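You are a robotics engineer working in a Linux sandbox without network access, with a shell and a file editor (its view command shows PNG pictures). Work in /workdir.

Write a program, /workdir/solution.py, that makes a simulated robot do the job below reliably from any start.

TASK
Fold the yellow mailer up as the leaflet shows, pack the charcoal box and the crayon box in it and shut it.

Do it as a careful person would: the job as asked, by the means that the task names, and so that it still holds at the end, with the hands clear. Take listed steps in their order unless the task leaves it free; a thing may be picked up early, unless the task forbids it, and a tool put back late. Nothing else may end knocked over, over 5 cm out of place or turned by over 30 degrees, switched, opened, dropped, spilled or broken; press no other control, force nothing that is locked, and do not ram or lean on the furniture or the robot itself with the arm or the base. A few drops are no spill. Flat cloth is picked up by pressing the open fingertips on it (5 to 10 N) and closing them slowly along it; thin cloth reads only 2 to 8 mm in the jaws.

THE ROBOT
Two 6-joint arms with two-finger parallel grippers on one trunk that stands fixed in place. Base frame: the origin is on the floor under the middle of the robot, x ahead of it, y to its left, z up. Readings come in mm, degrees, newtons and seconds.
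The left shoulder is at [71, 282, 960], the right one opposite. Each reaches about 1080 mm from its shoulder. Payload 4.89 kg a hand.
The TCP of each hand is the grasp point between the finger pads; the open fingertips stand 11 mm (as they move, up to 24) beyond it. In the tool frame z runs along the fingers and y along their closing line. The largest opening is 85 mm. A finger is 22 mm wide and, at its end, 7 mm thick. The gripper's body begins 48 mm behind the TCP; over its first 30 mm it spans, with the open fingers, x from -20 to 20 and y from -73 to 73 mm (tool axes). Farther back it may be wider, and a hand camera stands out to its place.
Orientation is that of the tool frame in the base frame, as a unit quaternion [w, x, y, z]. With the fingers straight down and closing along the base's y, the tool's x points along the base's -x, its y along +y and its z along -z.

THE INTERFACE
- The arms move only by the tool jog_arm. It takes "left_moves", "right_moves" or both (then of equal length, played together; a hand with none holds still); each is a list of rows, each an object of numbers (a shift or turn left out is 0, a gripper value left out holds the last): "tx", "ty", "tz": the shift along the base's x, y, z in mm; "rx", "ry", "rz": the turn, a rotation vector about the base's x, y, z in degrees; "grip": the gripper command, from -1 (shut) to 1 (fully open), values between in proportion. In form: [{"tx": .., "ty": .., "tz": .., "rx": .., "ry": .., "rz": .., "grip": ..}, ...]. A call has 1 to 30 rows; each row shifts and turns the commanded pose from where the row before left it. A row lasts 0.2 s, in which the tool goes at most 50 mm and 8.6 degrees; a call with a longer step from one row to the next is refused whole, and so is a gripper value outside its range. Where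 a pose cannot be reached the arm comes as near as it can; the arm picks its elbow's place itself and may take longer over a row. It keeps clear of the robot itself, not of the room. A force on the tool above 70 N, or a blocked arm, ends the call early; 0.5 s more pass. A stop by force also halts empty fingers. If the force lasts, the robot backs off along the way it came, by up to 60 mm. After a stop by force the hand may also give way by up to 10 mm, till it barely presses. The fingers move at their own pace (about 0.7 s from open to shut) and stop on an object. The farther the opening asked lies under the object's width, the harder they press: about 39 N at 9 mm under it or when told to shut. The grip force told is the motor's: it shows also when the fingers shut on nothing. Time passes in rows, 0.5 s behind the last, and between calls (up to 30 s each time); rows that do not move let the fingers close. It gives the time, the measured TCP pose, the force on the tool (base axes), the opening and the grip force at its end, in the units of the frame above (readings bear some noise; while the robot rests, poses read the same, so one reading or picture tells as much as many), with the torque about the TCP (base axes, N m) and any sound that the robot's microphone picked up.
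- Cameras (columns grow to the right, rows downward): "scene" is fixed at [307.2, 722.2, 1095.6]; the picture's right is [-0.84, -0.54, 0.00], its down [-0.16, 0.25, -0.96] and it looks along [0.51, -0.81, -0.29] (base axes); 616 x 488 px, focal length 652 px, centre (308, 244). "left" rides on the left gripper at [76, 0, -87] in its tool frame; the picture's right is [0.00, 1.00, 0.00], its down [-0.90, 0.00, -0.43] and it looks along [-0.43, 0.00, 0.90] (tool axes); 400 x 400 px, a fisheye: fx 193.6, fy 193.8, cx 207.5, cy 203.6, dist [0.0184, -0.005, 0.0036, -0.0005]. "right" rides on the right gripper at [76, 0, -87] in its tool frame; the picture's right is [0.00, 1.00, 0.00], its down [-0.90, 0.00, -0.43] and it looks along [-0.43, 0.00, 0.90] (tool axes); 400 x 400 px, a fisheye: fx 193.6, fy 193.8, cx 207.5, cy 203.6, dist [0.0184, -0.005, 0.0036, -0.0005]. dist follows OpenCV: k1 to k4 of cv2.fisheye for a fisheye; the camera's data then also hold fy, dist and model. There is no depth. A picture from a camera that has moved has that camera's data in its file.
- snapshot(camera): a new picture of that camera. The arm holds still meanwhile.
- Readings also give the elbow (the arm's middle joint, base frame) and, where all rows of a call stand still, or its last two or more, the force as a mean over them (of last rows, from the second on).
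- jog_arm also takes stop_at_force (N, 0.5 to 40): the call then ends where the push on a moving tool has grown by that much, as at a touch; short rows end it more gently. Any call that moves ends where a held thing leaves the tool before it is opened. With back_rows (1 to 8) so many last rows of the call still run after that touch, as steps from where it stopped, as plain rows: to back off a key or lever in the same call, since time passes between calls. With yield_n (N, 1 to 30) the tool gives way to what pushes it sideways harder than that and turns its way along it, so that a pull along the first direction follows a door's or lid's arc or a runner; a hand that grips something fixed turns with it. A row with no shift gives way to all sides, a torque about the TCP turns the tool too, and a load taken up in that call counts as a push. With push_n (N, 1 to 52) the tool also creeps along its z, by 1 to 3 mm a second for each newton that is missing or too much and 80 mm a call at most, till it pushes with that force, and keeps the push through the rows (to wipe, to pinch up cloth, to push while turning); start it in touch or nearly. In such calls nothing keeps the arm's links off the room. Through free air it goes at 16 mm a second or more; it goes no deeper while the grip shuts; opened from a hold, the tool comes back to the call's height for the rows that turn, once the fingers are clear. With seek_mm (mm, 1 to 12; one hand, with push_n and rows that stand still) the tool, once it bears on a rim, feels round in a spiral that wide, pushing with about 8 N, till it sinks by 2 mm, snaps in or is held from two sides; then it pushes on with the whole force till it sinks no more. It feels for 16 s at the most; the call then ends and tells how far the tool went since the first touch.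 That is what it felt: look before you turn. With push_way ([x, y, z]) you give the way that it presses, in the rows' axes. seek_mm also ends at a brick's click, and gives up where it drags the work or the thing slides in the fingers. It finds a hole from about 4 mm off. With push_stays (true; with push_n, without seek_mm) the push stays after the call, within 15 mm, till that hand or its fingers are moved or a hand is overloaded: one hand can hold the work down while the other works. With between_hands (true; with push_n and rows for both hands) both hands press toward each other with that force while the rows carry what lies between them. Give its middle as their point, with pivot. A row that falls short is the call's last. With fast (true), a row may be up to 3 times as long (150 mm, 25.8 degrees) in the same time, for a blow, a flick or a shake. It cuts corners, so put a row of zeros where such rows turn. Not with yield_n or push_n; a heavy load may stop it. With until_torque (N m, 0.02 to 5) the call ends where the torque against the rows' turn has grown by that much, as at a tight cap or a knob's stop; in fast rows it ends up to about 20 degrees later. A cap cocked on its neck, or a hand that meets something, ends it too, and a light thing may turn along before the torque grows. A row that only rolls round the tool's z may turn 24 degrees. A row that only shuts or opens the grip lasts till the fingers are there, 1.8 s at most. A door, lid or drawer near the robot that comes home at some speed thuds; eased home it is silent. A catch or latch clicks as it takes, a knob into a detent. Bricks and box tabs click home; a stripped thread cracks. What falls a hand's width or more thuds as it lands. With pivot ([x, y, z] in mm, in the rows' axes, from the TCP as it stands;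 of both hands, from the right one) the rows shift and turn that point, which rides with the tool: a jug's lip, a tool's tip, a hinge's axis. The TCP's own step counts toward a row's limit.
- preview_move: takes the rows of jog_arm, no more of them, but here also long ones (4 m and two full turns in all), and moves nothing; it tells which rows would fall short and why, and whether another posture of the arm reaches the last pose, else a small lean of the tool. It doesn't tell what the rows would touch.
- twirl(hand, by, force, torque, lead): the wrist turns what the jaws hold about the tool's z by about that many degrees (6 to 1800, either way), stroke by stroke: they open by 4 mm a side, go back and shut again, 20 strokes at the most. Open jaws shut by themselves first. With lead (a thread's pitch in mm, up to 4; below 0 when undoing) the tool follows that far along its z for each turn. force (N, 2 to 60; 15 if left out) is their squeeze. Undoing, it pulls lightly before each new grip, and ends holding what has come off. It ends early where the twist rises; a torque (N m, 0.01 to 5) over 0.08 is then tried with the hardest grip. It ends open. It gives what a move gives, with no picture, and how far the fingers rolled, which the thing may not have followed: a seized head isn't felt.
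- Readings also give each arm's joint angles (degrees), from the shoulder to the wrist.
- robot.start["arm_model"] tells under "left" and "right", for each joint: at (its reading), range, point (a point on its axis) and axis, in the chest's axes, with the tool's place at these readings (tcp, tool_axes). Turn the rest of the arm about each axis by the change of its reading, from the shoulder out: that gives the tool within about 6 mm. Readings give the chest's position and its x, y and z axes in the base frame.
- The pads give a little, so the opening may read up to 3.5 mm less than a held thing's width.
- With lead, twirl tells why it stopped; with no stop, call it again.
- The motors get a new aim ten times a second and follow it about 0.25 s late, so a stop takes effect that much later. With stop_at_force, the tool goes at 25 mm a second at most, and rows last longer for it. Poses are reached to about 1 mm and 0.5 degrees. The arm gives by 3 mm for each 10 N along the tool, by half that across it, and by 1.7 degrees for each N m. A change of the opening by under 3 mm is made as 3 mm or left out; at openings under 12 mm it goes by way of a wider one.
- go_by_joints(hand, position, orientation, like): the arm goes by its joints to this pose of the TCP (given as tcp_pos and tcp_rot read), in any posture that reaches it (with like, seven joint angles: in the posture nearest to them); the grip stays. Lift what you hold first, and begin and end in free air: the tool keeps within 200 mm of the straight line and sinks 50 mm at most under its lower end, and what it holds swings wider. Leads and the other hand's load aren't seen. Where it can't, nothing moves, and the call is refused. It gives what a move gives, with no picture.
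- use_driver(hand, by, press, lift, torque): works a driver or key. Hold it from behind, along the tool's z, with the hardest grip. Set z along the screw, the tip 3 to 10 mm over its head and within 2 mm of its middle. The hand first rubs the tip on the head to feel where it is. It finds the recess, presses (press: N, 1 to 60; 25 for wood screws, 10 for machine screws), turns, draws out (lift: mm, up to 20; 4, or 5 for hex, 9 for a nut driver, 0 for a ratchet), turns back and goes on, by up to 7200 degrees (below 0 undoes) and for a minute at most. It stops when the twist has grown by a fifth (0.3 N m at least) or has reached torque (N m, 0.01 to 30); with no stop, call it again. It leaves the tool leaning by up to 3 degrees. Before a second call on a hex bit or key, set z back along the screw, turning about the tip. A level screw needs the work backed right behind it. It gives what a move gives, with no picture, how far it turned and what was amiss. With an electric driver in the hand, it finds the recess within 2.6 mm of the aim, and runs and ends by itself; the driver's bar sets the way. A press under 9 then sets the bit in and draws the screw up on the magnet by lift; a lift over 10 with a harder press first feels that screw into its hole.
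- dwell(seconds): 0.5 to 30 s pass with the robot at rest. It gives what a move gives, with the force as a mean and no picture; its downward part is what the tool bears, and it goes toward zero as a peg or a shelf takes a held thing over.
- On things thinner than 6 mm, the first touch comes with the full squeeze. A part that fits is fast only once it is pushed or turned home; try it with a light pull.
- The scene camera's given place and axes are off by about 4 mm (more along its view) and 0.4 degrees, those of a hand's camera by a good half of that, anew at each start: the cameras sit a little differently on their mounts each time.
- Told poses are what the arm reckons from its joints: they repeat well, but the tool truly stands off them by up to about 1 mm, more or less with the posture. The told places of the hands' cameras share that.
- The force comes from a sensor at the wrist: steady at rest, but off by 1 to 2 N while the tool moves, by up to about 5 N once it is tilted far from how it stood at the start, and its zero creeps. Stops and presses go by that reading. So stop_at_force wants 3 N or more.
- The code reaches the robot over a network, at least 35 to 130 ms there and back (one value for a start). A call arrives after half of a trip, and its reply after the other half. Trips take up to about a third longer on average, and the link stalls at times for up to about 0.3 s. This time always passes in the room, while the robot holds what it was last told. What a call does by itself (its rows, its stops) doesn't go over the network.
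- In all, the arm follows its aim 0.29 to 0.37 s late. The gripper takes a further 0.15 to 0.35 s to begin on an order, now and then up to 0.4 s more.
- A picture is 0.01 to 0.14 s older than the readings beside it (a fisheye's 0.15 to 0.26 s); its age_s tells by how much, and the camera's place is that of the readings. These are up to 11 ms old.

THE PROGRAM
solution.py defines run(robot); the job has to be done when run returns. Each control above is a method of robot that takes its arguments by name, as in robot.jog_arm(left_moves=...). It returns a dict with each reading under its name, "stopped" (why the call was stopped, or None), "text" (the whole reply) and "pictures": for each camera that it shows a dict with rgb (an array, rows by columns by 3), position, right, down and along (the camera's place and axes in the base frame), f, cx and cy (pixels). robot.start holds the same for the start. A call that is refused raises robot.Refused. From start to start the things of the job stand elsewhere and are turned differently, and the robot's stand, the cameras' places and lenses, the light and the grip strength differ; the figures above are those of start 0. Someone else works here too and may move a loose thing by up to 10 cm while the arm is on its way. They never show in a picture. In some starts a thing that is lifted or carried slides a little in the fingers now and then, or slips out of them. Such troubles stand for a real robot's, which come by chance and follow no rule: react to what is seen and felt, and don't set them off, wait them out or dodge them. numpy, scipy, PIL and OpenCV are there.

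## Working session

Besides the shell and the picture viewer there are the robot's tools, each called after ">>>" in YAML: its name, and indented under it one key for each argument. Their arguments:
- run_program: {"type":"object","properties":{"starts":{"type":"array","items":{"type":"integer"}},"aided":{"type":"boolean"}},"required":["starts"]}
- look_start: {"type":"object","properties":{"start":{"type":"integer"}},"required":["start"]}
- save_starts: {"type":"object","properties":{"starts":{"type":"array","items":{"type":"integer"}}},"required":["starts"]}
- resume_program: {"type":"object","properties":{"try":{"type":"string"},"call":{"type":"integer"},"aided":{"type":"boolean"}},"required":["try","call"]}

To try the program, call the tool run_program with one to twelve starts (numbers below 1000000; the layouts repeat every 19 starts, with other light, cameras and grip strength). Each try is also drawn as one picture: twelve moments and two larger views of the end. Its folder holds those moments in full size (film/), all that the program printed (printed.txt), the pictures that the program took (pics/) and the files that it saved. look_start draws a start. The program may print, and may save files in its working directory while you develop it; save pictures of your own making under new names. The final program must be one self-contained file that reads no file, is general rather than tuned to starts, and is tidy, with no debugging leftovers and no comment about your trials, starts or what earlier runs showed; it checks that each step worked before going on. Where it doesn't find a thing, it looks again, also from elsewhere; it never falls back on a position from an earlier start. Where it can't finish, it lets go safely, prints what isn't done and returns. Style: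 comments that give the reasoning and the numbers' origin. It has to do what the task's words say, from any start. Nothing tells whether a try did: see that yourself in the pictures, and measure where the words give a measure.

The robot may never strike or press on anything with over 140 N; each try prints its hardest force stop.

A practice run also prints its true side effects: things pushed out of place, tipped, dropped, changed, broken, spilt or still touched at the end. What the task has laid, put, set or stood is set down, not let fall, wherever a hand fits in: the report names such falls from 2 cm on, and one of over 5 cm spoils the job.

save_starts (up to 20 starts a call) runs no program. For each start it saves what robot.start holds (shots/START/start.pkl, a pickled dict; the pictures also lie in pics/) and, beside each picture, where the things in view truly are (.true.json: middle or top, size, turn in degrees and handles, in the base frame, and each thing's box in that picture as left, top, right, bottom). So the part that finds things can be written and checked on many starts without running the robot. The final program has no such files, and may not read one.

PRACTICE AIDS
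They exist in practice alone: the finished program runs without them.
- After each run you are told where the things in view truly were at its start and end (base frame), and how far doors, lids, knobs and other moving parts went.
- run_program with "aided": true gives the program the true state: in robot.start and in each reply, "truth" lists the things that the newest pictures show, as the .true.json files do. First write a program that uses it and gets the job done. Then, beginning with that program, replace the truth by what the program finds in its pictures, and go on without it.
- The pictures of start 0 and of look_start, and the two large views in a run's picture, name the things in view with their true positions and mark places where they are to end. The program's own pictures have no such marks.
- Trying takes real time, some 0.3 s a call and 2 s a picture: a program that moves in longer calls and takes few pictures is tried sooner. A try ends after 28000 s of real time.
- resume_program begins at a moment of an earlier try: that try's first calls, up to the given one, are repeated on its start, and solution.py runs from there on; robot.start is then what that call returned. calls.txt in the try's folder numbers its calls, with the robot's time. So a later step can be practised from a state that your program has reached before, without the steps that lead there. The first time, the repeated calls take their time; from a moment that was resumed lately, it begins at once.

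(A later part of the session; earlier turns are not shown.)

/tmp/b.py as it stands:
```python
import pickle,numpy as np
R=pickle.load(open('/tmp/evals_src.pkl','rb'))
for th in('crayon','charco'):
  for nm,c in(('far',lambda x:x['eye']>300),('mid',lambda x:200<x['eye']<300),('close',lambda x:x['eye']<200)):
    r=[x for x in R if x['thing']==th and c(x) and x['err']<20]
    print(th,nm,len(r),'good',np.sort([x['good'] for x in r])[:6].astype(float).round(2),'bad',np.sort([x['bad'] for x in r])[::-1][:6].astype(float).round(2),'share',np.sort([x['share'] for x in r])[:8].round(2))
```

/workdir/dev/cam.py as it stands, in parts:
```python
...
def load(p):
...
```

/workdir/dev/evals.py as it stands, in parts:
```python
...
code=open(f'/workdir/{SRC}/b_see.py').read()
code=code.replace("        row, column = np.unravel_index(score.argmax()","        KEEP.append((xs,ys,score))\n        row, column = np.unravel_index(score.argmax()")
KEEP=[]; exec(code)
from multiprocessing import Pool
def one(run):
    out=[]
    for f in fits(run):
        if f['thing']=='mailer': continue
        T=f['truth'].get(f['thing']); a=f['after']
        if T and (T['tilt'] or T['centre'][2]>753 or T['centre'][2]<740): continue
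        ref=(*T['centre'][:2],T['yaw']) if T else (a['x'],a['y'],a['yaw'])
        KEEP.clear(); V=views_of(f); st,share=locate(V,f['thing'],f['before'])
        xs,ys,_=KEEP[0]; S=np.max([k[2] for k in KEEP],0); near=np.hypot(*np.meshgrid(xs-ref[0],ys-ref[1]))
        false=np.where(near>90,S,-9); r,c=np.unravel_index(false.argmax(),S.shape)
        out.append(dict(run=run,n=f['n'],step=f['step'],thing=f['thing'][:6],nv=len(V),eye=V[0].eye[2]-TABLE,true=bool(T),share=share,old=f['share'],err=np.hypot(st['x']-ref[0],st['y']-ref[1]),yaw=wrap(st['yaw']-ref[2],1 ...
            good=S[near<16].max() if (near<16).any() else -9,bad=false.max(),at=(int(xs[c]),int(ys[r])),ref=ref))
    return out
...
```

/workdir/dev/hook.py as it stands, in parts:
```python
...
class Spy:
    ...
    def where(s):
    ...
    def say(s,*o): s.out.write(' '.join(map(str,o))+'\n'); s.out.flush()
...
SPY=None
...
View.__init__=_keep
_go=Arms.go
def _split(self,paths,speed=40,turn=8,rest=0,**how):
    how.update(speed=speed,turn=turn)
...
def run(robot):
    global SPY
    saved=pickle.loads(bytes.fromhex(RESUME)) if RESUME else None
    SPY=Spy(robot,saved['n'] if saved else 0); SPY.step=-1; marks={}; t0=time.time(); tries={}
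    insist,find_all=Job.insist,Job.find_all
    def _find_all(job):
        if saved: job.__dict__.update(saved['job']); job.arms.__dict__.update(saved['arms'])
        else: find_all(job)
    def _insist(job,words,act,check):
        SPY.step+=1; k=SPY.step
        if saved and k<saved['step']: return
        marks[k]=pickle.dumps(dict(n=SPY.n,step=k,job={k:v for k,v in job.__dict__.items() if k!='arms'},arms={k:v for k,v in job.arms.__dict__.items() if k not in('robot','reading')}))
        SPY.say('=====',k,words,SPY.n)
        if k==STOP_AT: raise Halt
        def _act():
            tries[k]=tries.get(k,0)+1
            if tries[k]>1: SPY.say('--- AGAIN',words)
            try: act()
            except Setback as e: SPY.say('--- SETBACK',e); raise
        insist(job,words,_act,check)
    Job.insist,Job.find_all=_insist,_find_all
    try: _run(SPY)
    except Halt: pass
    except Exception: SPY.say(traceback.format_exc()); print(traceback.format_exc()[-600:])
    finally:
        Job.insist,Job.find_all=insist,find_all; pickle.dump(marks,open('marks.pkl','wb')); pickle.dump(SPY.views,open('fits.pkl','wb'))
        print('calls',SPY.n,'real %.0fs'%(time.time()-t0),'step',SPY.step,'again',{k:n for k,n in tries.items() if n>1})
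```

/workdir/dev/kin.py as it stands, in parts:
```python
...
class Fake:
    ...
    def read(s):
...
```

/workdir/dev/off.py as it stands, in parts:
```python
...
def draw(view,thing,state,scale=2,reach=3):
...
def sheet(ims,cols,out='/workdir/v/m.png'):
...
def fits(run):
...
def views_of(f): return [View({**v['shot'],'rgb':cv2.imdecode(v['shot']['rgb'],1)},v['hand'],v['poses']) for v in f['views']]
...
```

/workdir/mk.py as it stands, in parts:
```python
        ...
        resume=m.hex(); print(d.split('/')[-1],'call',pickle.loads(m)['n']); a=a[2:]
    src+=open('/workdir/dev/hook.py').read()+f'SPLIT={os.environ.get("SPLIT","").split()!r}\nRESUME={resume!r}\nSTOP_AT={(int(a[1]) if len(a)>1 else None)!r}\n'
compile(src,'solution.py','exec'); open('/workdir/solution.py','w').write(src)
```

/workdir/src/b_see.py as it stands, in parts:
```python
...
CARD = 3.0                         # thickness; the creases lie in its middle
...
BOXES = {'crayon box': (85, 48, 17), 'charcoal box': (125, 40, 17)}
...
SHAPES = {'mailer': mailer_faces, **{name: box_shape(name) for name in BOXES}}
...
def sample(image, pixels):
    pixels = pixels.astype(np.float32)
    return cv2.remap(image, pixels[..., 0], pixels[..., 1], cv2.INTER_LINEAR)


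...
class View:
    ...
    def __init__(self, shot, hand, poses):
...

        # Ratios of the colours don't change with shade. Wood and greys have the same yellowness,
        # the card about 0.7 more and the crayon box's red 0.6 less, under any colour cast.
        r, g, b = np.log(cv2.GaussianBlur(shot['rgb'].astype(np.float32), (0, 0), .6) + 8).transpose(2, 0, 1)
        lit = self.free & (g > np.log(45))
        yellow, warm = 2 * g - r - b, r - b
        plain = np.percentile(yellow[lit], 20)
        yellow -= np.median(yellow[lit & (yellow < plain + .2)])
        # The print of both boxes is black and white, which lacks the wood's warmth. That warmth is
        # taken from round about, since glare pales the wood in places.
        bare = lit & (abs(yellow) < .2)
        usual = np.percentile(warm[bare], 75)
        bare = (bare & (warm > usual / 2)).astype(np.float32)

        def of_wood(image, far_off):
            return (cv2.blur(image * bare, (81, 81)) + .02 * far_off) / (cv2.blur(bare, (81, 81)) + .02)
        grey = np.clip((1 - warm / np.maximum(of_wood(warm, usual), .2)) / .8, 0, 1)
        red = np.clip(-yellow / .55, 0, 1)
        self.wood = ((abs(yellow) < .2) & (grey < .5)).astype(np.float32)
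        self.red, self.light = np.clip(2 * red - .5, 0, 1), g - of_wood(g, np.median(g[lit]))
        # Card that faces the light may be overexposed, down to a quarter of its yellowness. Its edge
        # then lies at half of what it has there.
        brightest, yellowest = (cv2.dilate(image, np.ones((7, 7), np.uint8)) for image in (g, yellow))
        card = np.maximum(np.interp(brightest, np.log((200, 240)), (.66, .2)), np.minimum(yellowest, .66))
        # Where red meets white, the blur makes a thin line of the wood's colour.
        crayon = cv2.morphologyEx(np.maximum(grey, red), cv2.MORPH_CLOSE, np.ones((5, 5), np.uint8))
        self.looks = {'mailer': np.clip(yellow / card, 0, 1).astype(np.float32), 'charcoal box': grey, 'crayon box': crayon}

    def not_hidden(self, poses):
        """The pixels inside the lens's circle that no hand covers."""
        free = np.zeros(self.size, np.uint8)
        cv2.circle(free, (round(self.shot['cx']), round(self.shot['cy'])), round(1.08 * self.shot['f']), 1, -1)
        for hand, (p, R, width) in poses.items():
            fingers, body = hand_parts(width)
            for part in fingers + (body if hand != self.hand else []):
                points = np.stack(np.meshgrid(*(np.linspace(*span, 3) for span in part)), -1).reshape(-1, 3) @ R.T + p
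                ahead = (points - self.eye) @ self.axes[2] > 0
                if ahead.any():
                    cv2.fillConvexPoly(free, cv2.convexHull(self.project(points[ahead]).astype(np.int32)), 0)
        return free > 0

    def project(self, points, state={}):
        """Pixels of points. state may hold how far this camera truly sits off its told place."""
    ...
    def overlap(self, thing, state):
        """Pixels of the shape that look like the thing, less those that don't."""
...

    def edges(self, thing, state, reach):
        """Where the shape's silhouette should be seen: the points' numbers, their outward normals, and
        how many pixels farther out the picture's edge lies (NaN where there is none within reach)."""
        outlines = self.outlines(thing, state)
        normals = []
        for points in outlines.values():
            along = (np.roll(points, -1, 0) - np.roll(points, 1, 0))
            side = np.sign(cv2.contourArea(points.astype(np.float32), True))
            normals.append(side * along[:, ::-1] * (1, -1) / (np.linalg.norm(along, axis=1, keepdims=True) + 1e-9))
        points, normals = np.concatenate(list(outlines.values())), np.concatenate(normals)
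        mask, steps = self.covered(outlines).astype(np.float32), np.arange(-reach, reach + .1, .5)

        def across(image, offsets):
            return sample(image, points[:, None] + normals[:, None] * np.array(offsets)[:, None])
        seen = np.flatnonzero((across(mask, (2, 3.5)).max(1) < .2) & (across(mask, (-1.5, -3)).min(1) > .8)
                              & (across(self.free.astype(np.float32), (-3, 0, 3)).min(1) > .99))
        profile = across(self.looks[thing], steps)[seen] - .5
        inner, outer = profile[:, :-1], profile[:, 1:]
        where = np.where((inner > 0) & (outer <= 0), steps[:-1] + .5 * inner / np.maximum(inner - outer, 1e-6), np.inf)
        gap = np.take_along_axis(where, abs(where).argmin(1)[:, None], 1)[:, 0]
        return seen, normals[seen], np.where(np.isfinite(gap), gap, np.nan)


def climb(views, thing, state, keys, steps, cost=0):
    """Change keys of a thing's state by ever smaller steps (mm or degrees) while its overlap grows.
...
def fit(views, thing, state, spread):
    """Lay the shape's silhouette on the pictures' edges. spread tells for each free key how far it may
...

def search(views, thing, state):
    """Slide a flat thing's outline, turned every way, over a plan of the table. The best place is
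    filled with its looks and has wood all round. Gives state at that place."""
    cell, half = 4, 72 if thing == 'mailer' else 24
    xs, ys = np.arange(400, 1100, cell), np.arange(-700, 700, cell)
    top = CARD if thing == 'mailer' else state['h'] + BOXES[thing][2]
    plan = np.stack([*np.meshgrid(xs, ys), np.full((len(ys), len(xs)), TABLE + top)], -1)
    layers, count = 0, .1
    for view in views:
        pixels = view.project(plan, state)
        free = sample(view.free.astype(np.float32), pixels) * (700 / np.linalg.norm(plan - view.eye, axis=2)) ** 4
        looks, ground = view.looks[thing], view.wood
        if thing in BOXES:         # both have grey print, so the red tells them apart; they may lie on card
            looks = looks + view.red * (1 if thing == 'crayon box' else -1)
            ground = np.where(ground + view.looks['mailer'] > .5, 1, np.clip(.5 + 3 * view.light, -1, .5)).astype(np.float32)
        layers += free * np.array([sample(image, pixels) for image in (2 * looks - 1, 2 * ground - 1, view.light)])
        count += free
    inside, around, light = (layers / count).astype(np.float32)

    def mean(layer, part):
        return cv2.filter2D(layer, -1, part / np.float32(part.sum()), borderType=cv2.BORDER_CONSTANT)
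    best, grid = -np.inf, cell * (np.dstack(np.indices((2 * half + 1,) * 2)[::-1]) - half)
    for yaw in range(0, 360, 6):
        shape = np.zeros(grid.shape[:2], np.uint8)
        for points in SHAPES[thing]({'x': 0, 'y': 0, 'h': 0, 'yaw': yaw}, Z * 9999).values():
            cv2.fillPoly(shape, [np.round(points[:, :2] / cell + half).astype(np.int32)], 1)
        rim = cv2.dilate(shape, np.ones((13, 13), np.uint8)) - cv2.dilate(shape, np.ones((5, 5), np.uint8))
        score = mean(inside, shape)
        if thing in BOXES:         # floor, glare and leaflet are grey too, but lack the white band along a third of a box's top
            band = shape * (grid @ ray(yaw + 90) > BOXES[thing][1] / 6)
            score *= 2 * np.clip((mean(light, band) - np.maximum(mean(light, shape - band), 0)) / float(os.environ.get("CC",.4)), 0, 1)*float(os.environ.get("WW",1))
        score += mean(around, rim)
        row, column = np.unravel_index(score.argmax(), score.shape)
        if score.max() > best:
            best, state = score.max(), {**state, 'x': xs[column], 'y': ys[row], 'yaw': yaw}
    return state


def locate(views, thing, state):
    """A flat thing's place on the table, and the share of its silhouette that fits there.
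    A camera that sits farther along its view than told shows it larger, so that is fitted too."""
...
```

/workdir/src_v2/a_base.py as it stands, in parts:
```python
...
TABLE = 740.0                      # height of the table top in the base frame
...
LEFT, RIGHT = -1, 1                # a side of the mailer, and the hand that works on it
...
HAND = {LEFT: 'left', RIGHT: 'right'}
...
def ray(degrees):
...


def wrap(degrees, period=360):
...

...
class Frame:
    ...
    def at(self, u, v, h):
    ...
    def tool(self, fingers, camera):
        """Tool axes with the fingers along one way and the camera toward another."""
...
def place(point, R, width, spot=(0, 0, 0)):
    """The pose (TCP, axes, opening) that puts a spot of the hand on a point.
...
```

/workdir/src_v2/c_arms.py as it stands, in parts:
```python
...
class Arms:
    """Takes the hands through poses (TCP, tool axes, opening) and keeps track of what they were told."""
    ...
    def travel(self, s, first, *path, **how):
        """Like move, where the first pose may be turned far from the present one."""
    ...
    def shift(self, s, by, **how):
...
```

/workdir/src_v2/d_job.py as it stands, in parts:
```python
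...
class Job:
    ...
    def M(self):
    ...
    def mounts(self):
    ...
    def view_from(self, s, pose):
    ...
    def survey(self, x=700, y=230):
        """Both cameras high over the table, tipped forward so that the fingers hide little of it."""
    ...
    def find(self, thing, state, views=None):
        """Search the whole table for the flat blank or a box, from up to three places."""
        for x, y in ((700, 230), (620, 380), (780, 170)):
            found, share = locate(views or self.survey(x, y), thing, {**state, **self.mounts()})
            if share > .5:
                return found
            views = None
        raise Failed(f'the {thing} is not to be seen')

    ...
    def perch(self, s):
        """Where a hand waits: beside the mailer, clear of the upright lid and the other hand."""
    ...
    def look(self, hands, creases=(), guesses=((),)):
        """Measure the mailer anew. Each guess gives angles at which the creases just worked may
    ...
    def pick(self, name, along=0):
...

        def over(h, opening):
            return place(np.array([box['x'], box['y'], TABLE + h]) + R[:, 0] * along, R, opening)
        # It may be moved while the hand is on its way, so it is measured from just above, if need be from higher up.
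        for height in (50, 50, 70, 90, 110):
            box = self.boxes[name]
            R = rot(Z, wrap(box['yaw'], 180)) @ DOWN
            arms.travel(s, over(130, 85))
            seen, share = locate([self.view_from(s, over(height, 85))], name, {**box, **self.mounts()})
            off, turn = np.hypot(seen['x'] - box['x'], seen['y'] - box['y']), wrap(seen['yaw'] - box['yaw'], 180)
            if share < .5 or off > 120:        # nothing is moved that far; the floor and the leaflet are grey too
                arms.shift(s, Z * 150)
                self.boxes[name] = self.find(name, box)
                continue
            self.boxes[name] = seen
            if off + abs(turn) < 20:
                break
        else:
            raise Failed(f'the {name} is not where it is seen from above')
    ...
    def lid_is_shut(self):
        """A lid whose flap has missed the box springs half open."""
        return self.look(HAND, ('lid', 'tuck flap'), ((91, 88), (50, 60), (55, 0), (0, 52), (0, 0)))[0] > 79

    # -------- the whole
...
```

```bash
cd /workdir && for r in 0 1 3 4; do echo "== $r"; grep -A200 "===== 15" runs/048_start$r/log.txt | grep "FIT\|STAGED\|AGAIN" | cut -c1-170; done; cat > /tmp/a.py <<'E'
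import os
exec(open('/workdir/dev/off.py').read())
f=[f for f in fits('48.4') if f['step']==15][0]
print({k:(round(f['after'][k]),f['truth'][k]['now']) for k in ('lid','tuck flap','back wall','left lid wing')})
V=views_of(f); t={**f['after'],'lid':f['truth']['lid']['now'],'tuck flap':f['truth']['tuck flap']['now']}
sheet([draw(v,'mailer',s)[60:560,150:650] for s in(f['after'],t) for v in V],4)
E
python3 /tmp/a.py
```

```text
== 0
--- STAGED shut_lid ()
   FIT mailer 0.87 659.1,-0.6,271.4 err 0.1,0.4,0.4 lid=48(-1) tuck=44(+2) Lfe=82(-7) Lbe=84(-5) Rfe=82(-7)
--- AGAIN shut the lid
   FIT mailer 0.92 659.9,-0.5,271.3 err -0.1,0.5,0.3 lid=85(-7) tuck=90(+1) Lfe=83(-6) Lbe=84(-6) Rfe=82(-7)
== 1
--- STAGED shut_lid ()
   FIT mailer 0.89 655.9,7.6,271.3 err 0.9,1.6,0.3 lid=49(-1) tuck=43(+2) Lfe=82(-7) Lbe=84(-6) Rfe=83(-7)
--- AGAIN shut the lid
   FIT mailer 0.90 656.5,7.9,271.1 err 1.5,1.9,0.1 lid=85(-6) tuck=90(+2) Lfe=83(-6) Lbe=84(-5) Rfe=83(-6)
== 3
--- STAGED shut_lid ()
   FIT mailer 0.81 658.5,2.7,271.0 err 0.5,1.7,-0.0 lid=22(-2) tuck=52(-0) Lfe=84(-5)
--- AGAIN shut the lid
   FIT mailer 0.90 658.3,4.5,271.4 err 0.3,1.5,0.4 lid=85(-7) tuck=90(+1) Lfe=83(-6) Lbe=84(-5)
== 4
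--- STAGED shut_lid ()
   FIT mailer 0.79 660.7,-1.4,271.9 err 1.7,1.6,-0.1 lid=31(-2) tuck=63(-0) Lfe=83(-7) Lbe=83(-6) Rfe=81(-8)
--- AGAIN shut the lid
   FIT mailer 0.87 660.1,1.6,273.1 err 1.1,1.6,0.1 lid=85(-6) tuck=90(+1) Lfe=82(-8) Lbe=83(-6) Rfe=81(-9)
{'lid': (31, 32.6), 'tuck flap': (63, 63.6), 'back wall': (91, 90.3), 'left lid wing': (99, 96.9)}
```

View /workdir/v/m.png

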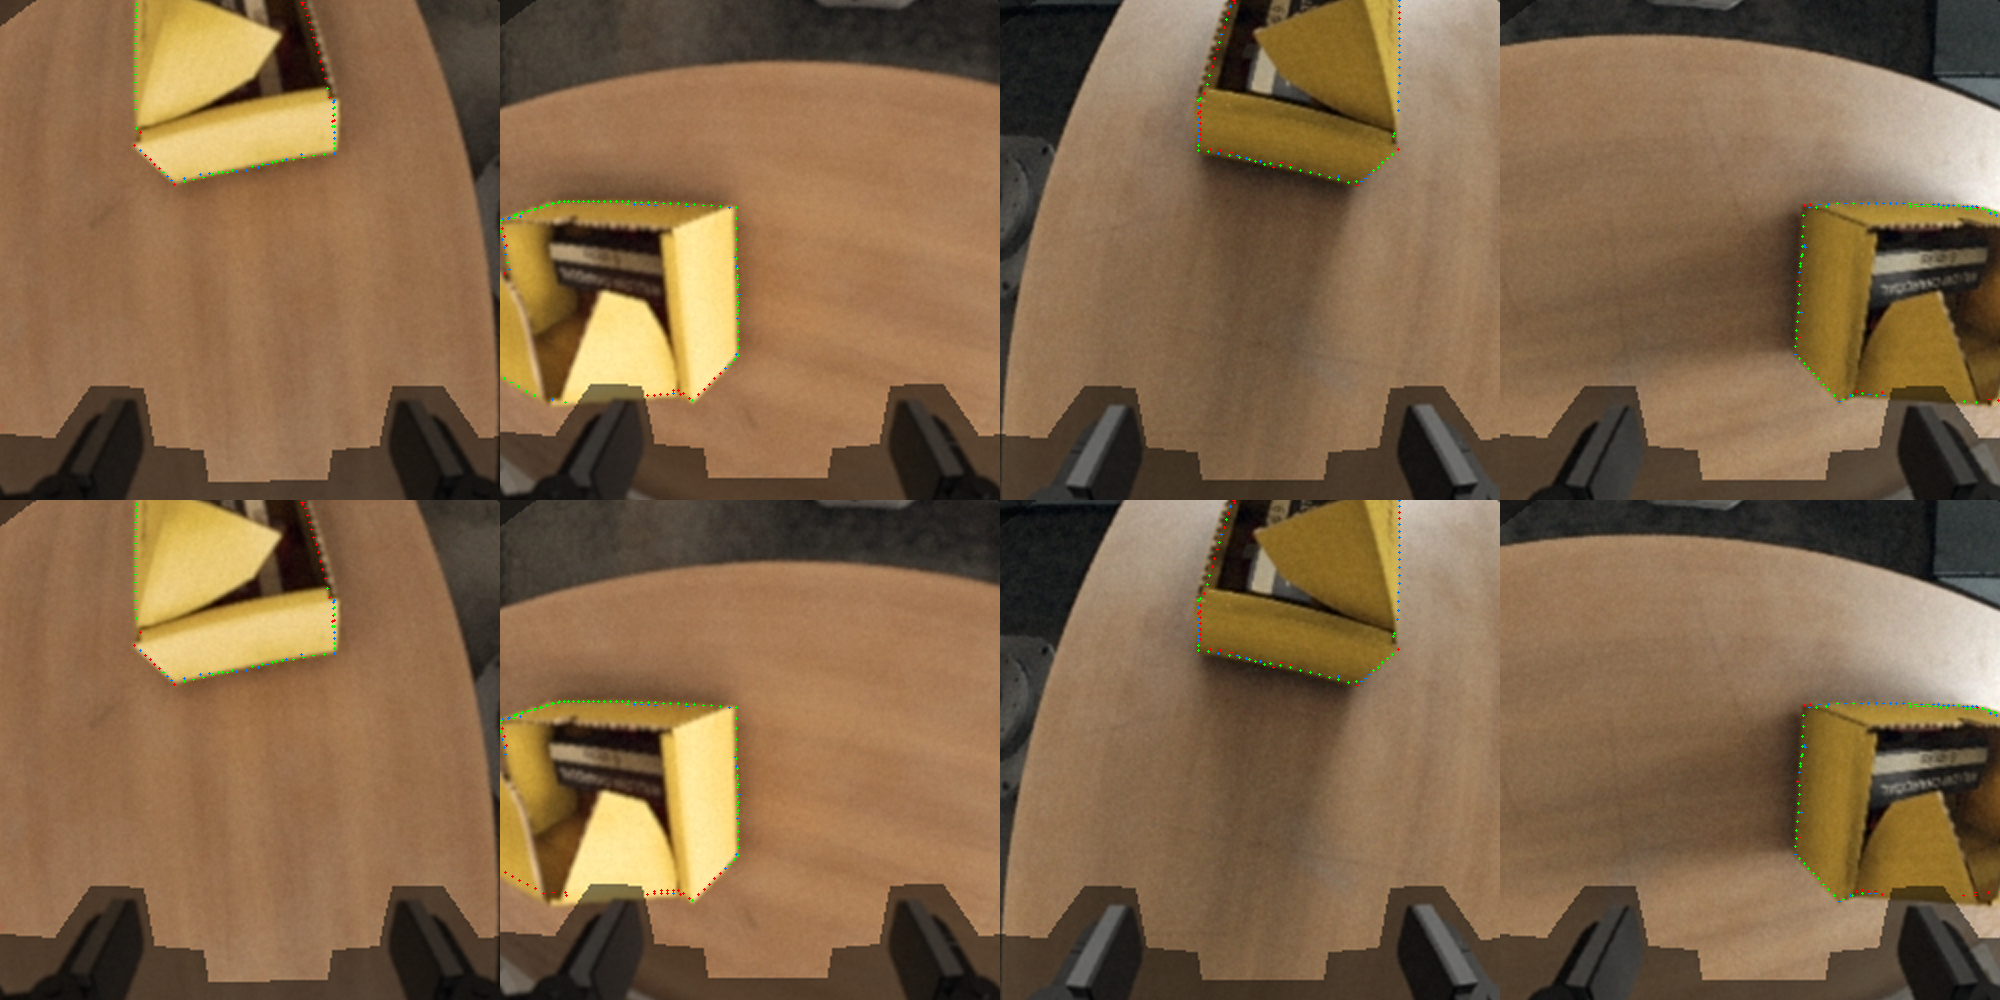

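```bash
cd /workdir && for r in runs/048_start{5,6,7,8,9,10,11} runs/041_*; do echo -n "$r "; grep -A200 "===== 15" $r/log.txt | grep "FIT" | tail -1 | grep -o "FIT mailer [0-9.]*\|lid=[^ ]*" | tr '\n' ' '; echo; done; cat > /tmp/a.py <<'E'
import os
exec(open('/workdir/dev/off.py').read())
ims=[]
for r in('48.5','48.4'):
  f=[f for f in fits(r) if f['step']==15][-1]
  print({k:(round(f['after'][k]),f['truth'][k]['now']) for k in ('lid','tuck flap','back wall','left lid wing')})
  V=views_of(f); t={**f['after'],'lid':f['truth']['lid']['now'],'tuck flap':f['truth']['tuck flap']['now']}
  ims+=[draw(v,'mailer',t,1) for v in V]
  for v in V: print([int(v.overlap('mailer',{**t,'lid':a})-v.overlap('mailer',{**t,'lid':91})) for a in range(70,100,3)])
sheet(ims,4)
E
python3 /tmp/a.py
```

```text
runs/048_start5 FIT mailer 0.79 lid=105(+26) 
runs/048_start6 FIT mailer 0.86 lid=84(-7) 
runs/048_start7 FIT mailer 0.88 lid=1(+1) 
runs/048_start8 FIT mailer 0.90 lid=102(+11) 
runs/048_start9 FIT mailer 0.88 lid=102(+11) 
runs/048_start10 FIT mailer 0.91 lid=86(-6) 
runs/048_start11 FIT mailer 0.91 lid=99(+7) 
runs/041_start0 FIT mailer 0.87 lid=83(-8) 
runs/041_start1 FIT mailer 0.91 lid=117(+26) 
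runs/041_start10 
runs/041_start11 FIT mailer 0.86 lid=97(+6) 
runs/041_start12 
runs/041_start13 FIT mailer 0.87 lid=84(-8) 
runs/041_start15 FIT mailer 0.75 lid=99(+7) 
runs/041_start16 FIT mailer 0.86 lid=83(-8) 
runs/041_start17 FIT mailer 0.89 lid=83(-8) 
runs/041_start18 FIT mailer 0.90 lid=85(-6) 
runs/041_start7 FIT mailer 0.92 lid=101(+10) 
runs/041_start9 FIT mailer 0.88 lid=84(-7) 
{'lid': (105, 78.5), 'tuck flap': (88, 99.1), 'back wall': (91, 91.2), 'left lid wing': (98, 96.1)}
[-31, -21, -17, -12, -9, -2, -2, 0, 0, 0]
[-99, -20, 56, 80, 42, 0, 0, 0, 0, 0]
[-87, -71, -54, -40, -27, -20, -2, 0, 0, 2]
[-219, -130, -37, 39, 60, 15, -2, 0, 4, 6]
{'lid': (85, 91.3), 'tuck flap': (90, 88.3), 'back wall': (92, 91.2), 'left lid wing': (99, 96.8)}
[-446, -329, -205, -72, -1, 0, 0, 0, 0, 0]
[-512, -385, -274, -162, -52, -5, 0, 0, 0, 0]
[-540, -436, -317, -176, -54, -15, -4, 0, 2, 2]
[-599, -491, -370, -262, -116, -4, 0, 0, 0, 0]
```

View /workdir/v/m.png

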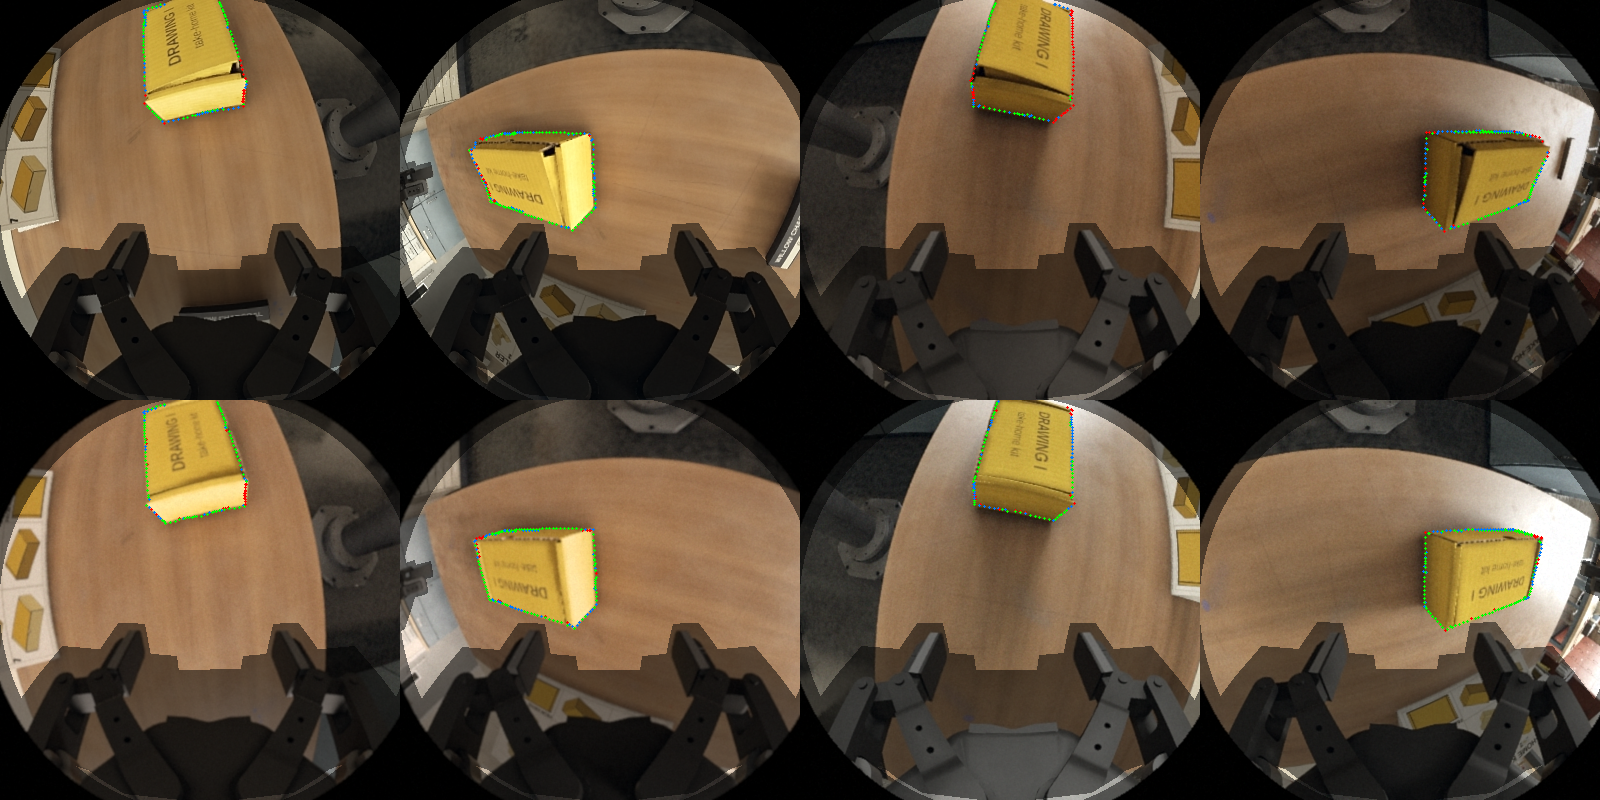

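```bash
cd /workdir && python3 - <<'E'
p='src/b_see.py'; s=open(p).read()
a=s.index('def search(')
s=s[:a]+'''def search(views, thing, state):
    """Slide a flat thing's outline, turned every way, over a plan of the table. The best place is filled
    with its looks and has bare ground all round. Gives its score (1 for bare wood, 3 at best) and state there."""
    cell, half = 4, 72 if thing == 'mailer' else 24
    xs, ys = np.arange(400, 1100, cell), np.arange(-700, 700, cell)
    top = CARD if thing == 'mailer' else state['h'] + BOXES[thing][2]
    plan = np.stack([*np.meshgrid(xs, ys), np.full((len(ys), len(xs)), TABLE + top)], -1)
    layers, count = 0, .1
    for view in views:             # the nearer camera counts for much more
        pixels = view.project(plan, state)
        free = sample(view.free, pixels) * (700 / np.linalg.norm(plan - view.eye, axis=2)) ** 4
        layers += free * np.array([sample(image, pixels) for image in (*view.signs(thing), view.light)])
        count += free
    inside, around, light = layers / count

    def mean(layer, part):
        return cv2.filter2D(layer, -1, part / part.sum(), borderType=cv2.BORDER_CONSTANT)
    best, grid = -np.inf, cell * (np.dstack(np.indices((2 * half + 1,) * 2)[::-1]) - half)
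    for yaw in range(0, 360, 6):
        shape = np.zeros(grid.shape[:2], np.uint8)
        for points in SHAPES[thing]({'x': 0, 'y': 0, 'h': 0, 'yaw': yaw}, Z * 9999).values():
            cv2.fillPoly(shape, [np.round(points[:, :2] / cell + half).astype(np.int32)], 1)
        rim = cv2.dilate(shape, np.ones((13, 13), np.uint8)) - cv2.dilate(shape, np.ones((5, 5), np.uint8))
        score = 2 * mean(inside, shape)
        if thing in BOXES:
            # Floor, glare and leaflet are grey too, but lack the white band along a third of a box's top,
            # which is half as bright again as the wood and the rest of the top.
            band = shape * (grid @ ray(yaw + 90) > BOXES[thing][1] / 6)
            score *= np.clip((mean(light, band) - np.maximum(mean(light, shape - band), 0)) / np.log(1.5), 0, 1)
        score += mean(around, rim)
        row, column = np.unravel_index(score.argmax(), score.shape)
        if score.max() > best:
            best, state = score.max(), {**state, 'x': xs[column], 'y': ys[row], 'yaw': yaw}
    return best, state


def locate(views, thing, state):
    """A flat thing's place on the table, or None if it is not clearly seen.
    A camera that sits farther along its view than told shows it larger, so that is fitted too."""
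    score, state = search(views, thing, state)
    _, state = climb(views, thing, state, ('x', 'y', 'yaw'), (4, 2))
    state, share = fit(views, thing, state, {'x': 10, 'y': 10, 'yaw': 6, **{(view.hand, 2): 4 for view in views}})
    return state if score > 1.5 and share > .4 else None
'''
s=s.replace("""    return cv2.remap(image, pixels""","""    return cv2.remap(image.astype(np.float32, copy=False), pixels""")
s=s.replace("across(self.free.astype(np.float32), ","across(self.free, ")
a=s.index("        # The print of both boxes"); b=s.index("    def not_hidden")
s=s[:a]+'''        # The print of both boxes is black and white, which lacks the wood's warmth.
        bare = lit & (abs(yellow) < .2)
        usual = np.percentile(warm[bare], 75)
        bare = (bare & (warm > usual / 2)).astype(np.float32)

        def of_wood(image, far_off):       # taken from round about, since glare pales the wood in places
            return (cv2.blur(image * bare, (81, 81)) + .02 * far_off) / (cv2.blur(bare, (81, 81)) + .02)
        grey = np.clip((1 - warm / np.maximum(of_wood(warm, usual), .2)) / .8, 0, 1)
        self.light = g - of_wood(g, np.median(g[lit]))
        self.red = np.clip(-yellow / .55, 0, 1)
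        self.wood = (abs(yellow) < .2) & (grey < .5)
        # Card that faces the light may be overexposed, down to a quarter of its yellowness. Its edge
        # then lies at half of what it has there.
        brightest, yellowest = (cv2.dilate(image, np.ones((7, 7), np.uint8)) for image in (g, yellow))
        card = np.maximum(np.interp(brightest, np.log((200, 240)), (.66, .2)), np.minimum(yellowest, .66))
        # Where red meets white, the blur makes a thin line of the wood's colour.
        crayon = cv2.morphologyEx(np.maximum(grey, self.red), cv2.MORPH_CLOSE, np.ones((5, 5), np.uint8))
        self.looks = {'mailer': np.clip(yellow / card, 0, 1).astype(np.float32), 'charcoal box': grey, 'crayon box': crayon}

    def signs(self, thing):
        """What each pixel says for (about 1) or against (below 0) its being part of a thing, and the ground beside it."""
        if thing == 'mailer':
            return 2 * self.looks[thing] - 1, 2 * self.wood - 1
        # Both boxes have grey print, so the red (on 60% of the top) tells them apart.
        red = np.clip(2 * self.red - .5, 0, 1)
        looks = red / .6 if thing == 'crayon box' else self.looks[thing] - red
        # They may lie on card. What else is bright may be glare; what is dark is the floor beyond the table.
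        return 2 * looks - 1, np.where(self.wood | (self.looks['mailer'] > .5), 1, np.clip(6 * self.light, -3, 0))

'''+s[b:]
open(p,'w').write(s)

p='src/d_job.py'; s=open(p).read()
s=s.replace("""            found, share = locate(views or self.survey(x, y), thing, {**state, **self.mounts()})
            if share > .5:
""","""            found = locate(views or self.survey(x, y), thing, {**state, **self.mounts()})
            if found:
""")
s=s.replace("""            seen, share = locate([self.view_from(s, over(height, 85))], name, {**box, **self.mounts()})
            off, turn = np.hypot(seen['x'] - box['x'], seen['y'] - box['y']), wrap(seen['yaw'] - box['yaw'], 180)
            if share < .5 or off > 120:        # nothing is moved that far; the floor and the leaflet are grey too
                arms.shift(s, Z * 150)
                self.boxes[name] = self.find(name, box)
                continue
            self.boxes[name] = seen
""","""            seen = locate([self.view_from(s, over(height, 85))], name, {**box, **self.mounts()})
            off = np.hypot(seen['x'] - box['x'], seen['y'] - box['y']) if seen else np.inf
            if off > 120:          # so far out, this picture shows too little
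                arms.shift(s, Z * 150)
                self.boxes[name] = self.find(name, box)
                continue
            self.boxes[name], turn = seen, wrap(seen['yaw'] - box['yaw'], 180)
""")
s=s.replace('''        """A lid whose flap has missed the box springs half open."""
        return self.look(HAND, ('lid', 'tuck flap'), ((91, 88), (50, 60), (55, 0), (0, 52), (0, 0)))[0] > 79
''','''        """A lid whose flap has missed the box springs half open. One that is just ajar shows only
        from low down, as a wedge over the far wall."""
        if self.look(HAND, ('lid', 'tuck flap'), ((91, 88), (50, 60), (55, 0), (0, 52), (0, 0)))[0] < 70:
            return False
        view = self.view_from(LEFT, place(self.M.at(-150, -15, 30), self.M.tool((.7, .1, -.7), (0, -1, 0)), 0))
        self.arms.travel(LEFT, self.perch(LEFT))
        shut, ajar = (view.overlap('mailer', {**self.state, 'lid': lid}) for lid in (90, 82))
        return shut > ajar
''')
open(p,'w').write(s)

p='dev/hook.py'; s=open(p).read()
s=s.replace("_go=Arms.go\n","""_view=Arms.view
def _viewkeep(self,s):
    v=_view(self,s); f=sys._getframe(2)
    if f.f_code.co_name in('packed','lid_is_shut'):
        job=f.f_locals['self']; EXTRA.append(dict(n=SPY.n,what=f.f_code.co_name,thing=f.f_locals.get('name'),after=dict(job.state),truth=dict(SPY.T),step=SPY.step,views=[dict(shot={**v.shot,'rgb':cv2.imencode('.png',v.shot['rgb'])[1]},hand=v.hand,poses=v.poses)]))
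        if f.f_code.co_name=='lid_is_shut': SPY.say('   LID',[int(v.overlap('mailer',{**job.state,'lid':a})-v.overlap('mailer',{**job.state,'lid':90})) for a in range(74,95,4)])
    return v
Arms.view=_viewkeep; EXTRA=[]
_search=search
def search(views,thing,state):
    out=_search(views,thing,state); SPY.say('   SEARCH',thing[:6],'%.2f'%out[0],out[1]['x'],out[1]['y']); return out
_go=Arms.go
""").replace("pickle.dump(SPY.views,open('fits.pkl','wb'))","pickle.dump(SPY.views,open('fits.pkl','wb')); pickle.dump(EXTRA,open('extra.pkl','wb'))")
open(p,'w').write(s)

p='dev/evals.py'; s=open(p).read()
s=s.replace("KEEP=[]; exec(code)","code=code.replace('return state if score > 1.5 and share > .4 else None','return state, share')\nKEEP=[]; exec(code)")
s=s.replace("if f['thing']=='mailer': continue","if f['thing']=='mailer' and (f['spread']['yaw']!=6 or not os.environ.get('MAILER')): continue").replace("T=f['truth'].get(f['thing'])","T=f['truth'].get(f['thing'].replace('mailer','yellow mailer'))").replace("for th in('crayon','charco'):","for th in('crayon','charco'):")
open(p,'w').write(s)
E
sed -i "s/('crayon','charco')/('crayon','charco','mailer')/" /tmp/b.py
time (MAILER=1 M=.4 python3 dev/evals.py src 2>&1| head -14); python3 /tmp/b.py
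```

```text
crayon 215 margin pct [0.84, 1.14, 1.31, 1.46] share p5 0.84 close err mean 1.75 max 4.8 yaw 0.7
charco 228 margin pct [-0.1, 0.68, 0.94, 1.12] share p5 0.61 close err mean 2.17 max 5.5 yaw 1.8
044.28 19 1 charco 1 eye 147 - share 0.94(0.55) err 246.3 good 0.13 bad 1.29 (728, 372) ref 488,316
048.3 19 1 charco 1 eye 148 T share 0.01(0.25) err 112.5 good 0.82 bad 1.00 (624, 320) ref 725,396
044.28 22 1 charco 1 eye 147 - share 1.00(1.00) err 6.6 good 0.84 bad 1.00 (588, 256) ref 750,375
041.13 19 1 charco 1 eye 147 T share 1.00(0.93) err 2.5 good 1.98 bad 1.91 (564, 496) ref 653,277
047.1019 19 1 charco 1 eye 147 - share 0.98(0.98) err 0.0 good 1.13 bad 1.00 (776, 312) ref 857,185
048.2 283 12 charco 1 eye 146 T share 0.60(0.44) err 5.5 good 1.23 bad 1.00 (620, 328) ref 684,455
047.203 19 1 charco 1 eye 147 - share 0.98(0.98) err 0.0 good 2.12 bad 1.82 (568, 512) ref 657,277
047.611 19 1 charco 1 eye 147 - share 0.94(0.94) err 0.0 good 1.38 bad 1.00 (636, 280) ref 578,390
048.9 307 12 charco 2 eye 353 T share 0.53(0.53) err 1.3 good 1.87 bad 1.25 (952, 160) ref 621,175
044.26 4 -1 charco 2 eye 353 - share 0.58(0.62) err 0.9 good 2.15 bad 1.31 (956, 212) ref 790,324
044.20 7 0 crayon 1 eye 147 - share 0.95(0.54) err 10.9 good 2.08 bad 1.00 (732, -336) ref 685,-245
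044.25 276 12 charco 1 eye 146 - share 0.98(0.73) err 9.2 good 2.12 bad 1.03 (660, 576) ref 679,379
crayon far 54 good [2.05 2.05 2.07 2.1  2.2  2.22] bad [0.99 0.99 0.99 0.99 0.99 0.99] share [0.6  0.74 0.79 0.8  0.81 0.82 0.83 0.83]
crayon mid 55 good [1.99 2.09 2.14 2.16 2.16 2.21] bad [1. 1. 1. 1. 1. 1.] share [0.79 0.83 0.86 0.87 0.88 0.88 0.88 0.89]
crayon close 106 good [1.6  1.63 1.82 2.08 2.12 2.13] bad [1. 1. 1. 1. 1. 1.] share [0.78 0.85 0.87 0.87 0.88 0.89 0.9  0.91]
charco far 62 good [1.53 1.87 1.91 1.93 1.95 1.95] bad [1.44 1.37 1.32 1.31 1.27 1.27] share [0.51 0.51 0.52 0.53 0.53 0.53 0.58 0.6 ]
charco mid 54 good [2.06 2.07 2.13 2.16 2.16 2.16] bad [1.54 1.21 1.16 1.05 1.03 1.02] share [0.88 0.89 0.9  0.91 0.91 0.91 0.92 0.92]
charco close 110 good [0.84 1.13 1.23 1.38 1.68 1.7 ] bad [1.91 1.82 1.78 1.22 1.18 1.18] share [0.6  0.6  0.66 0.8  0.83 0.84 0.85 0.86]
mailer far 290 good [1.4  1.41 1.42 1.42 1.44 1.44] bad [1.48 1.45 1.45 1.44 1.42 1.41] share [0.73 0.75 0.76 0.76 0.76 0.76 0.77 0.77]
mailer mid 0 good [] bad [] share []
mailer close 0 good [] bad [] share []
real	4m33.434s
user	8m54.322s
sys	0m1.944s
```

```bash
cd /workdir && cat > /tmp/c.py <<'E'
import pickle,numpy as np
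R=[x for x in pickle.load(open('/tmp/evals_src.pkl','rb')) if x['thing']=='mailer']
print(np.percentile([x['good'] for x in R],(0,5,25,50,75)).round(2),np.percentile([x['good']-x['bad'] for x in R],(0,5,25,50)).round(2),max(x['err'] for x in R))
for x in sorted(R,key=lambda x:x['good'])[:6]: print(x['run'],x['n'],x['step'],'%.2f %.2f %.2f'%(x['good'],x['bad'],x['share']),np.round(x['ref']))
E
python3 /tmp/c.py
```

```text
[1.4  1.51 1.7  1.85 1.98] [0.42 0.53 0.59 0.66] 4.7845208695095485
048.2 50 2 1.40 0.85 0.79 [648.   0. -91.]
048.0 48 2 1.41 0.92 0.95 [672. -38. -44.]
039.2 50 2 1.42 0.86 0.78 [649.  -1. -91.]
041.0 66 2 1.42 0.86 0.94 [648.   1. -89.]
048.0 66 2 1.44 0.87 0.92 [649.   1. -89.]
041.0 48 2 1.44 0.94 0.94 [665. -33. -45.]
```

```bash
cd /workdir && cat > /tmp/a.py <<'E'
import os
exec(open('/workdir/dev/off.py').read())
code=open('/workdir/src/b_see.py').read().replace("    inside, around, light = layers / count\n","    inside, around, light = layers / count\n    K.append((inside,around,light))\n"); K=[]; exec(code)
ims=[]
for r,n,th in(('48.2',50,'mailer'),('48.4',4,'mailer'),('47.33',4,'charcoal box'),('41.15',4,'crayon box')):
    f=[f for f in fits(r) if f['n']==n and f['thing']==th][0]
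    print(search(views_of(f),th,f['before'])[0])
    ims+=[np.repeat(np.clip(l*127+128,0,255).astype(np.uint8)[...,None],3,2) for l in K[-1]]
sheet(ims,6)
E
python3 /tmp/a.py
```

```text
1.4034088517444614
1.8138368534220546
1.5274719144094875
2.203420975985778
```

View /workdir/v/m.png

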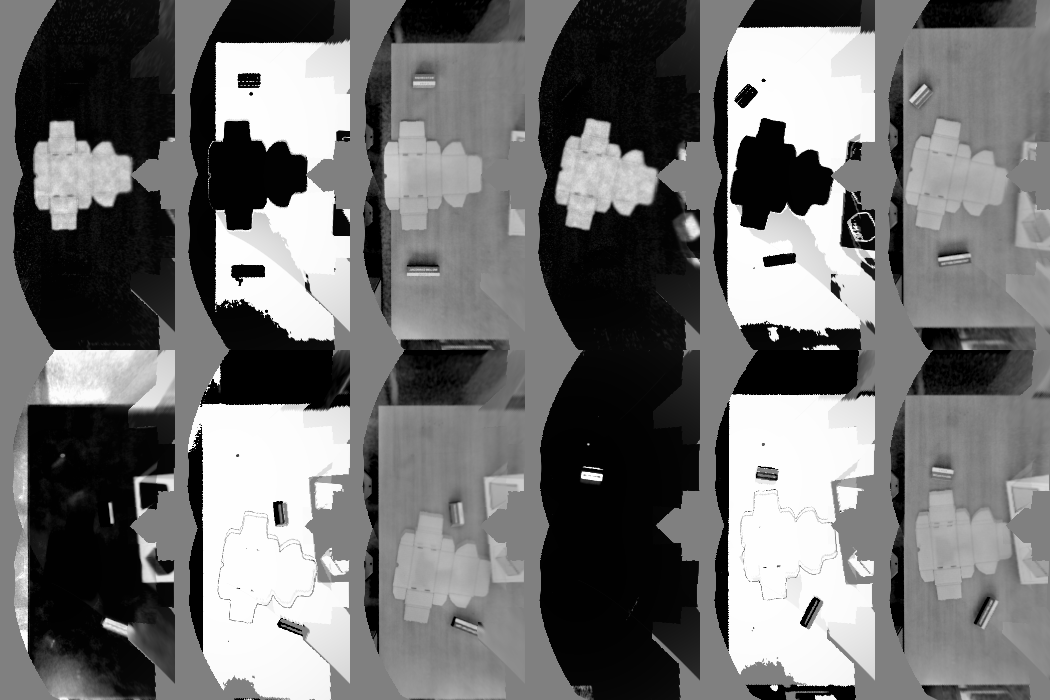

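```bash
cd /workdir && python3 - <<'E'
p='src/b_see.py'; s=open(p).read()
a=s.index("    def signs("); b=s.index("    def not_hidden")
s=s[:a]+'''    def signs(self, thing):
        """What each pixel says for (above 0) or against its being part of a thing, and its being the ground beside it."""
        alike, red = np.where(self.looks[thing] > .5, 1, -1), self.red > .4
        if thing == 'mailer':
            return alike, np.where(self.wood, 1, -1)
        # Both boxes have grey print, so the red (on two thirds of the crayon box) tells them apart.
        alike = np.where(red, 2, -1) if thing == 'crayon box' else np.where(red, -3, alike)
        # They may lie on card. What else is bright may be glare; what is dark is the floor beyond the table.
        return alike, np.where(self.wood | (self.looks['mailer'] > .5), 1, np.clip(6 * self.light, -3, 0))

'''+s[b:]
open(p,'w').write(s)
E
time (MAILER=1 M=.4 python3 dev/evals.py src 2>&1| head -14); python3 /tmp/b.py;  python3 /tmp/c.py | head -2
```

```text
crayon 215 margin pct [1.07, 1.17, 1.35, 1.48] share p5 0.84 close err mean 1.75 max 4.8 yaw 0.7
charco 228 margin pct [-0.04, 0.66, 0.99, 1.17] share p5 0.61 close err mean 2.11 max 5.3 yaw 1.8
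044.28 19 1 charco 1 eye 147 - share 0.94(0.55) err 246.3 good 0.13 bad 1.32 (728, 372) ref 488,316
048.3 19 1 charco 1 eye 148 T share 0.01(0.25) err 112.5 good 0.82 bad 1.00 (624, 320) ref 725,396
044.28 22 1 charco 1 eye 147 - share 1.00(1.00) err 6.6 good 0.90 bad 1.00 (588, 256) ref 750,375
041.13 19 1 charco 1 eye 147 T share 1.00(0.93) err 2.5 good 2.09 bad 1.97 (564, 500) ref 653,277
047.1019 19 1 charco 1 eye 147 - share 0.98(0.98) err 0.0 good 1.14 bad 1.00 (776, 312) ref 857,185
048.2 283 12 charco 1 eye 146 T share 0.10(0.44) err 63.7 good 1.25 bad 1.08 (668, 544) ref 684,455
047.203 19 1 charco 1 eye 147 - share 0.98(0.98) err 0.0 good 2.26 bad 1.93 (572, 472) ref 657,277
048.9 307 12 charco 2 eye 353 T share 0.53(0.53) err 1.3 good 2.02 bad 1.38 (952, 160) ref 621,175
044.26 4 -1 charco 2 eye 353 - share 0.58(0.62) err 0.9 good 2.18 bad 1.36 (956, 212) ref 790,324
044.25 276 12 charco 1 eye 146 - share 0.98(0.73) err 9.2 good 2.11 bad 1.15 (656, 576) ref 679,379
044.20 7 0 crayon 1 eye 147 - share 0.95(0.54) err 10.9 good 2.09 bad 1.00 (732, -336) ref 685,-245
041.12 4 -1 charco 2 eye 353 T share 0.60(0.52) err 5.5 good 2.44 bad 1.27 (996, 180) ref 817,216
crayon far 54 good [2.39 2.42 2.44 2.45 2.47 2.48] bad [0.99 0.99 0.99 0.99 0.99 0.99] share [0.6  0.74 0.79 0.8  0.81 0.82 0.83 0.83]
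crayon mid 55 good [2.17 2.18 2.18 2.22 2.22 2.22] bad [1. 1. 1. 1. 1. 1.] share [0.79 0.83 0.86 0.87 0.88 0.88 0.88 0.89]
crayon close 106 good [1.9  1.96 2.06 2.09 2.1  2.1 ] bad [1. 1. 1. 1. 1. 1.] share [0.78 0.85 0.87 0.87 0.88 0.89 0.9  0.91]
charco far 62 good [1.85 1.94 1.94 1.97 2.   2.02] bad [1.5  1.42 1.41 1.39 1.38 1.38] share [0.51 0.51 0.52 0.53 0.53 0.53 0.58 0.6 ]
charco mid 54 good [2.17 2.22 2.22 2.24 2.24 2.3 ] bad [1.64 1.54 1.54 1.19 1.15 1.13] share [0.88 0.89 0.9  0.91 0.91 0.91 0.92 0.92]
charco close 109 good [0.9  1.14 1.4  1.77 1.82 1.85] bad [1.97 1.93 1.83 1.36 1.33 1.3 ] share [0.6  0.66 0.8  0.83 0.84 0.85 0.86 0.88]
mailer far 290 good [2.23 2.24 2.26 2.26 2.26 2.27] bad [1.92 1.91 1.91 1.9  1.9  1.9 ] share [0.73 0.75 0.76 0.76 0.76 0.76 0.77 0.77]
mailer mid 0 good [] bad [] share []
mailer close 0 good [] bad [] share []
[2.23 2.29 2.43 2.56 2.7 ] [0.53 0.65 0.71 0.76] 4.7845208695095485
048.2 50 2 2.23 1.56 0.79 [648.   0. -91.]
real	4m33.682s
user	8m56.968s
sys	0m1.074s
```

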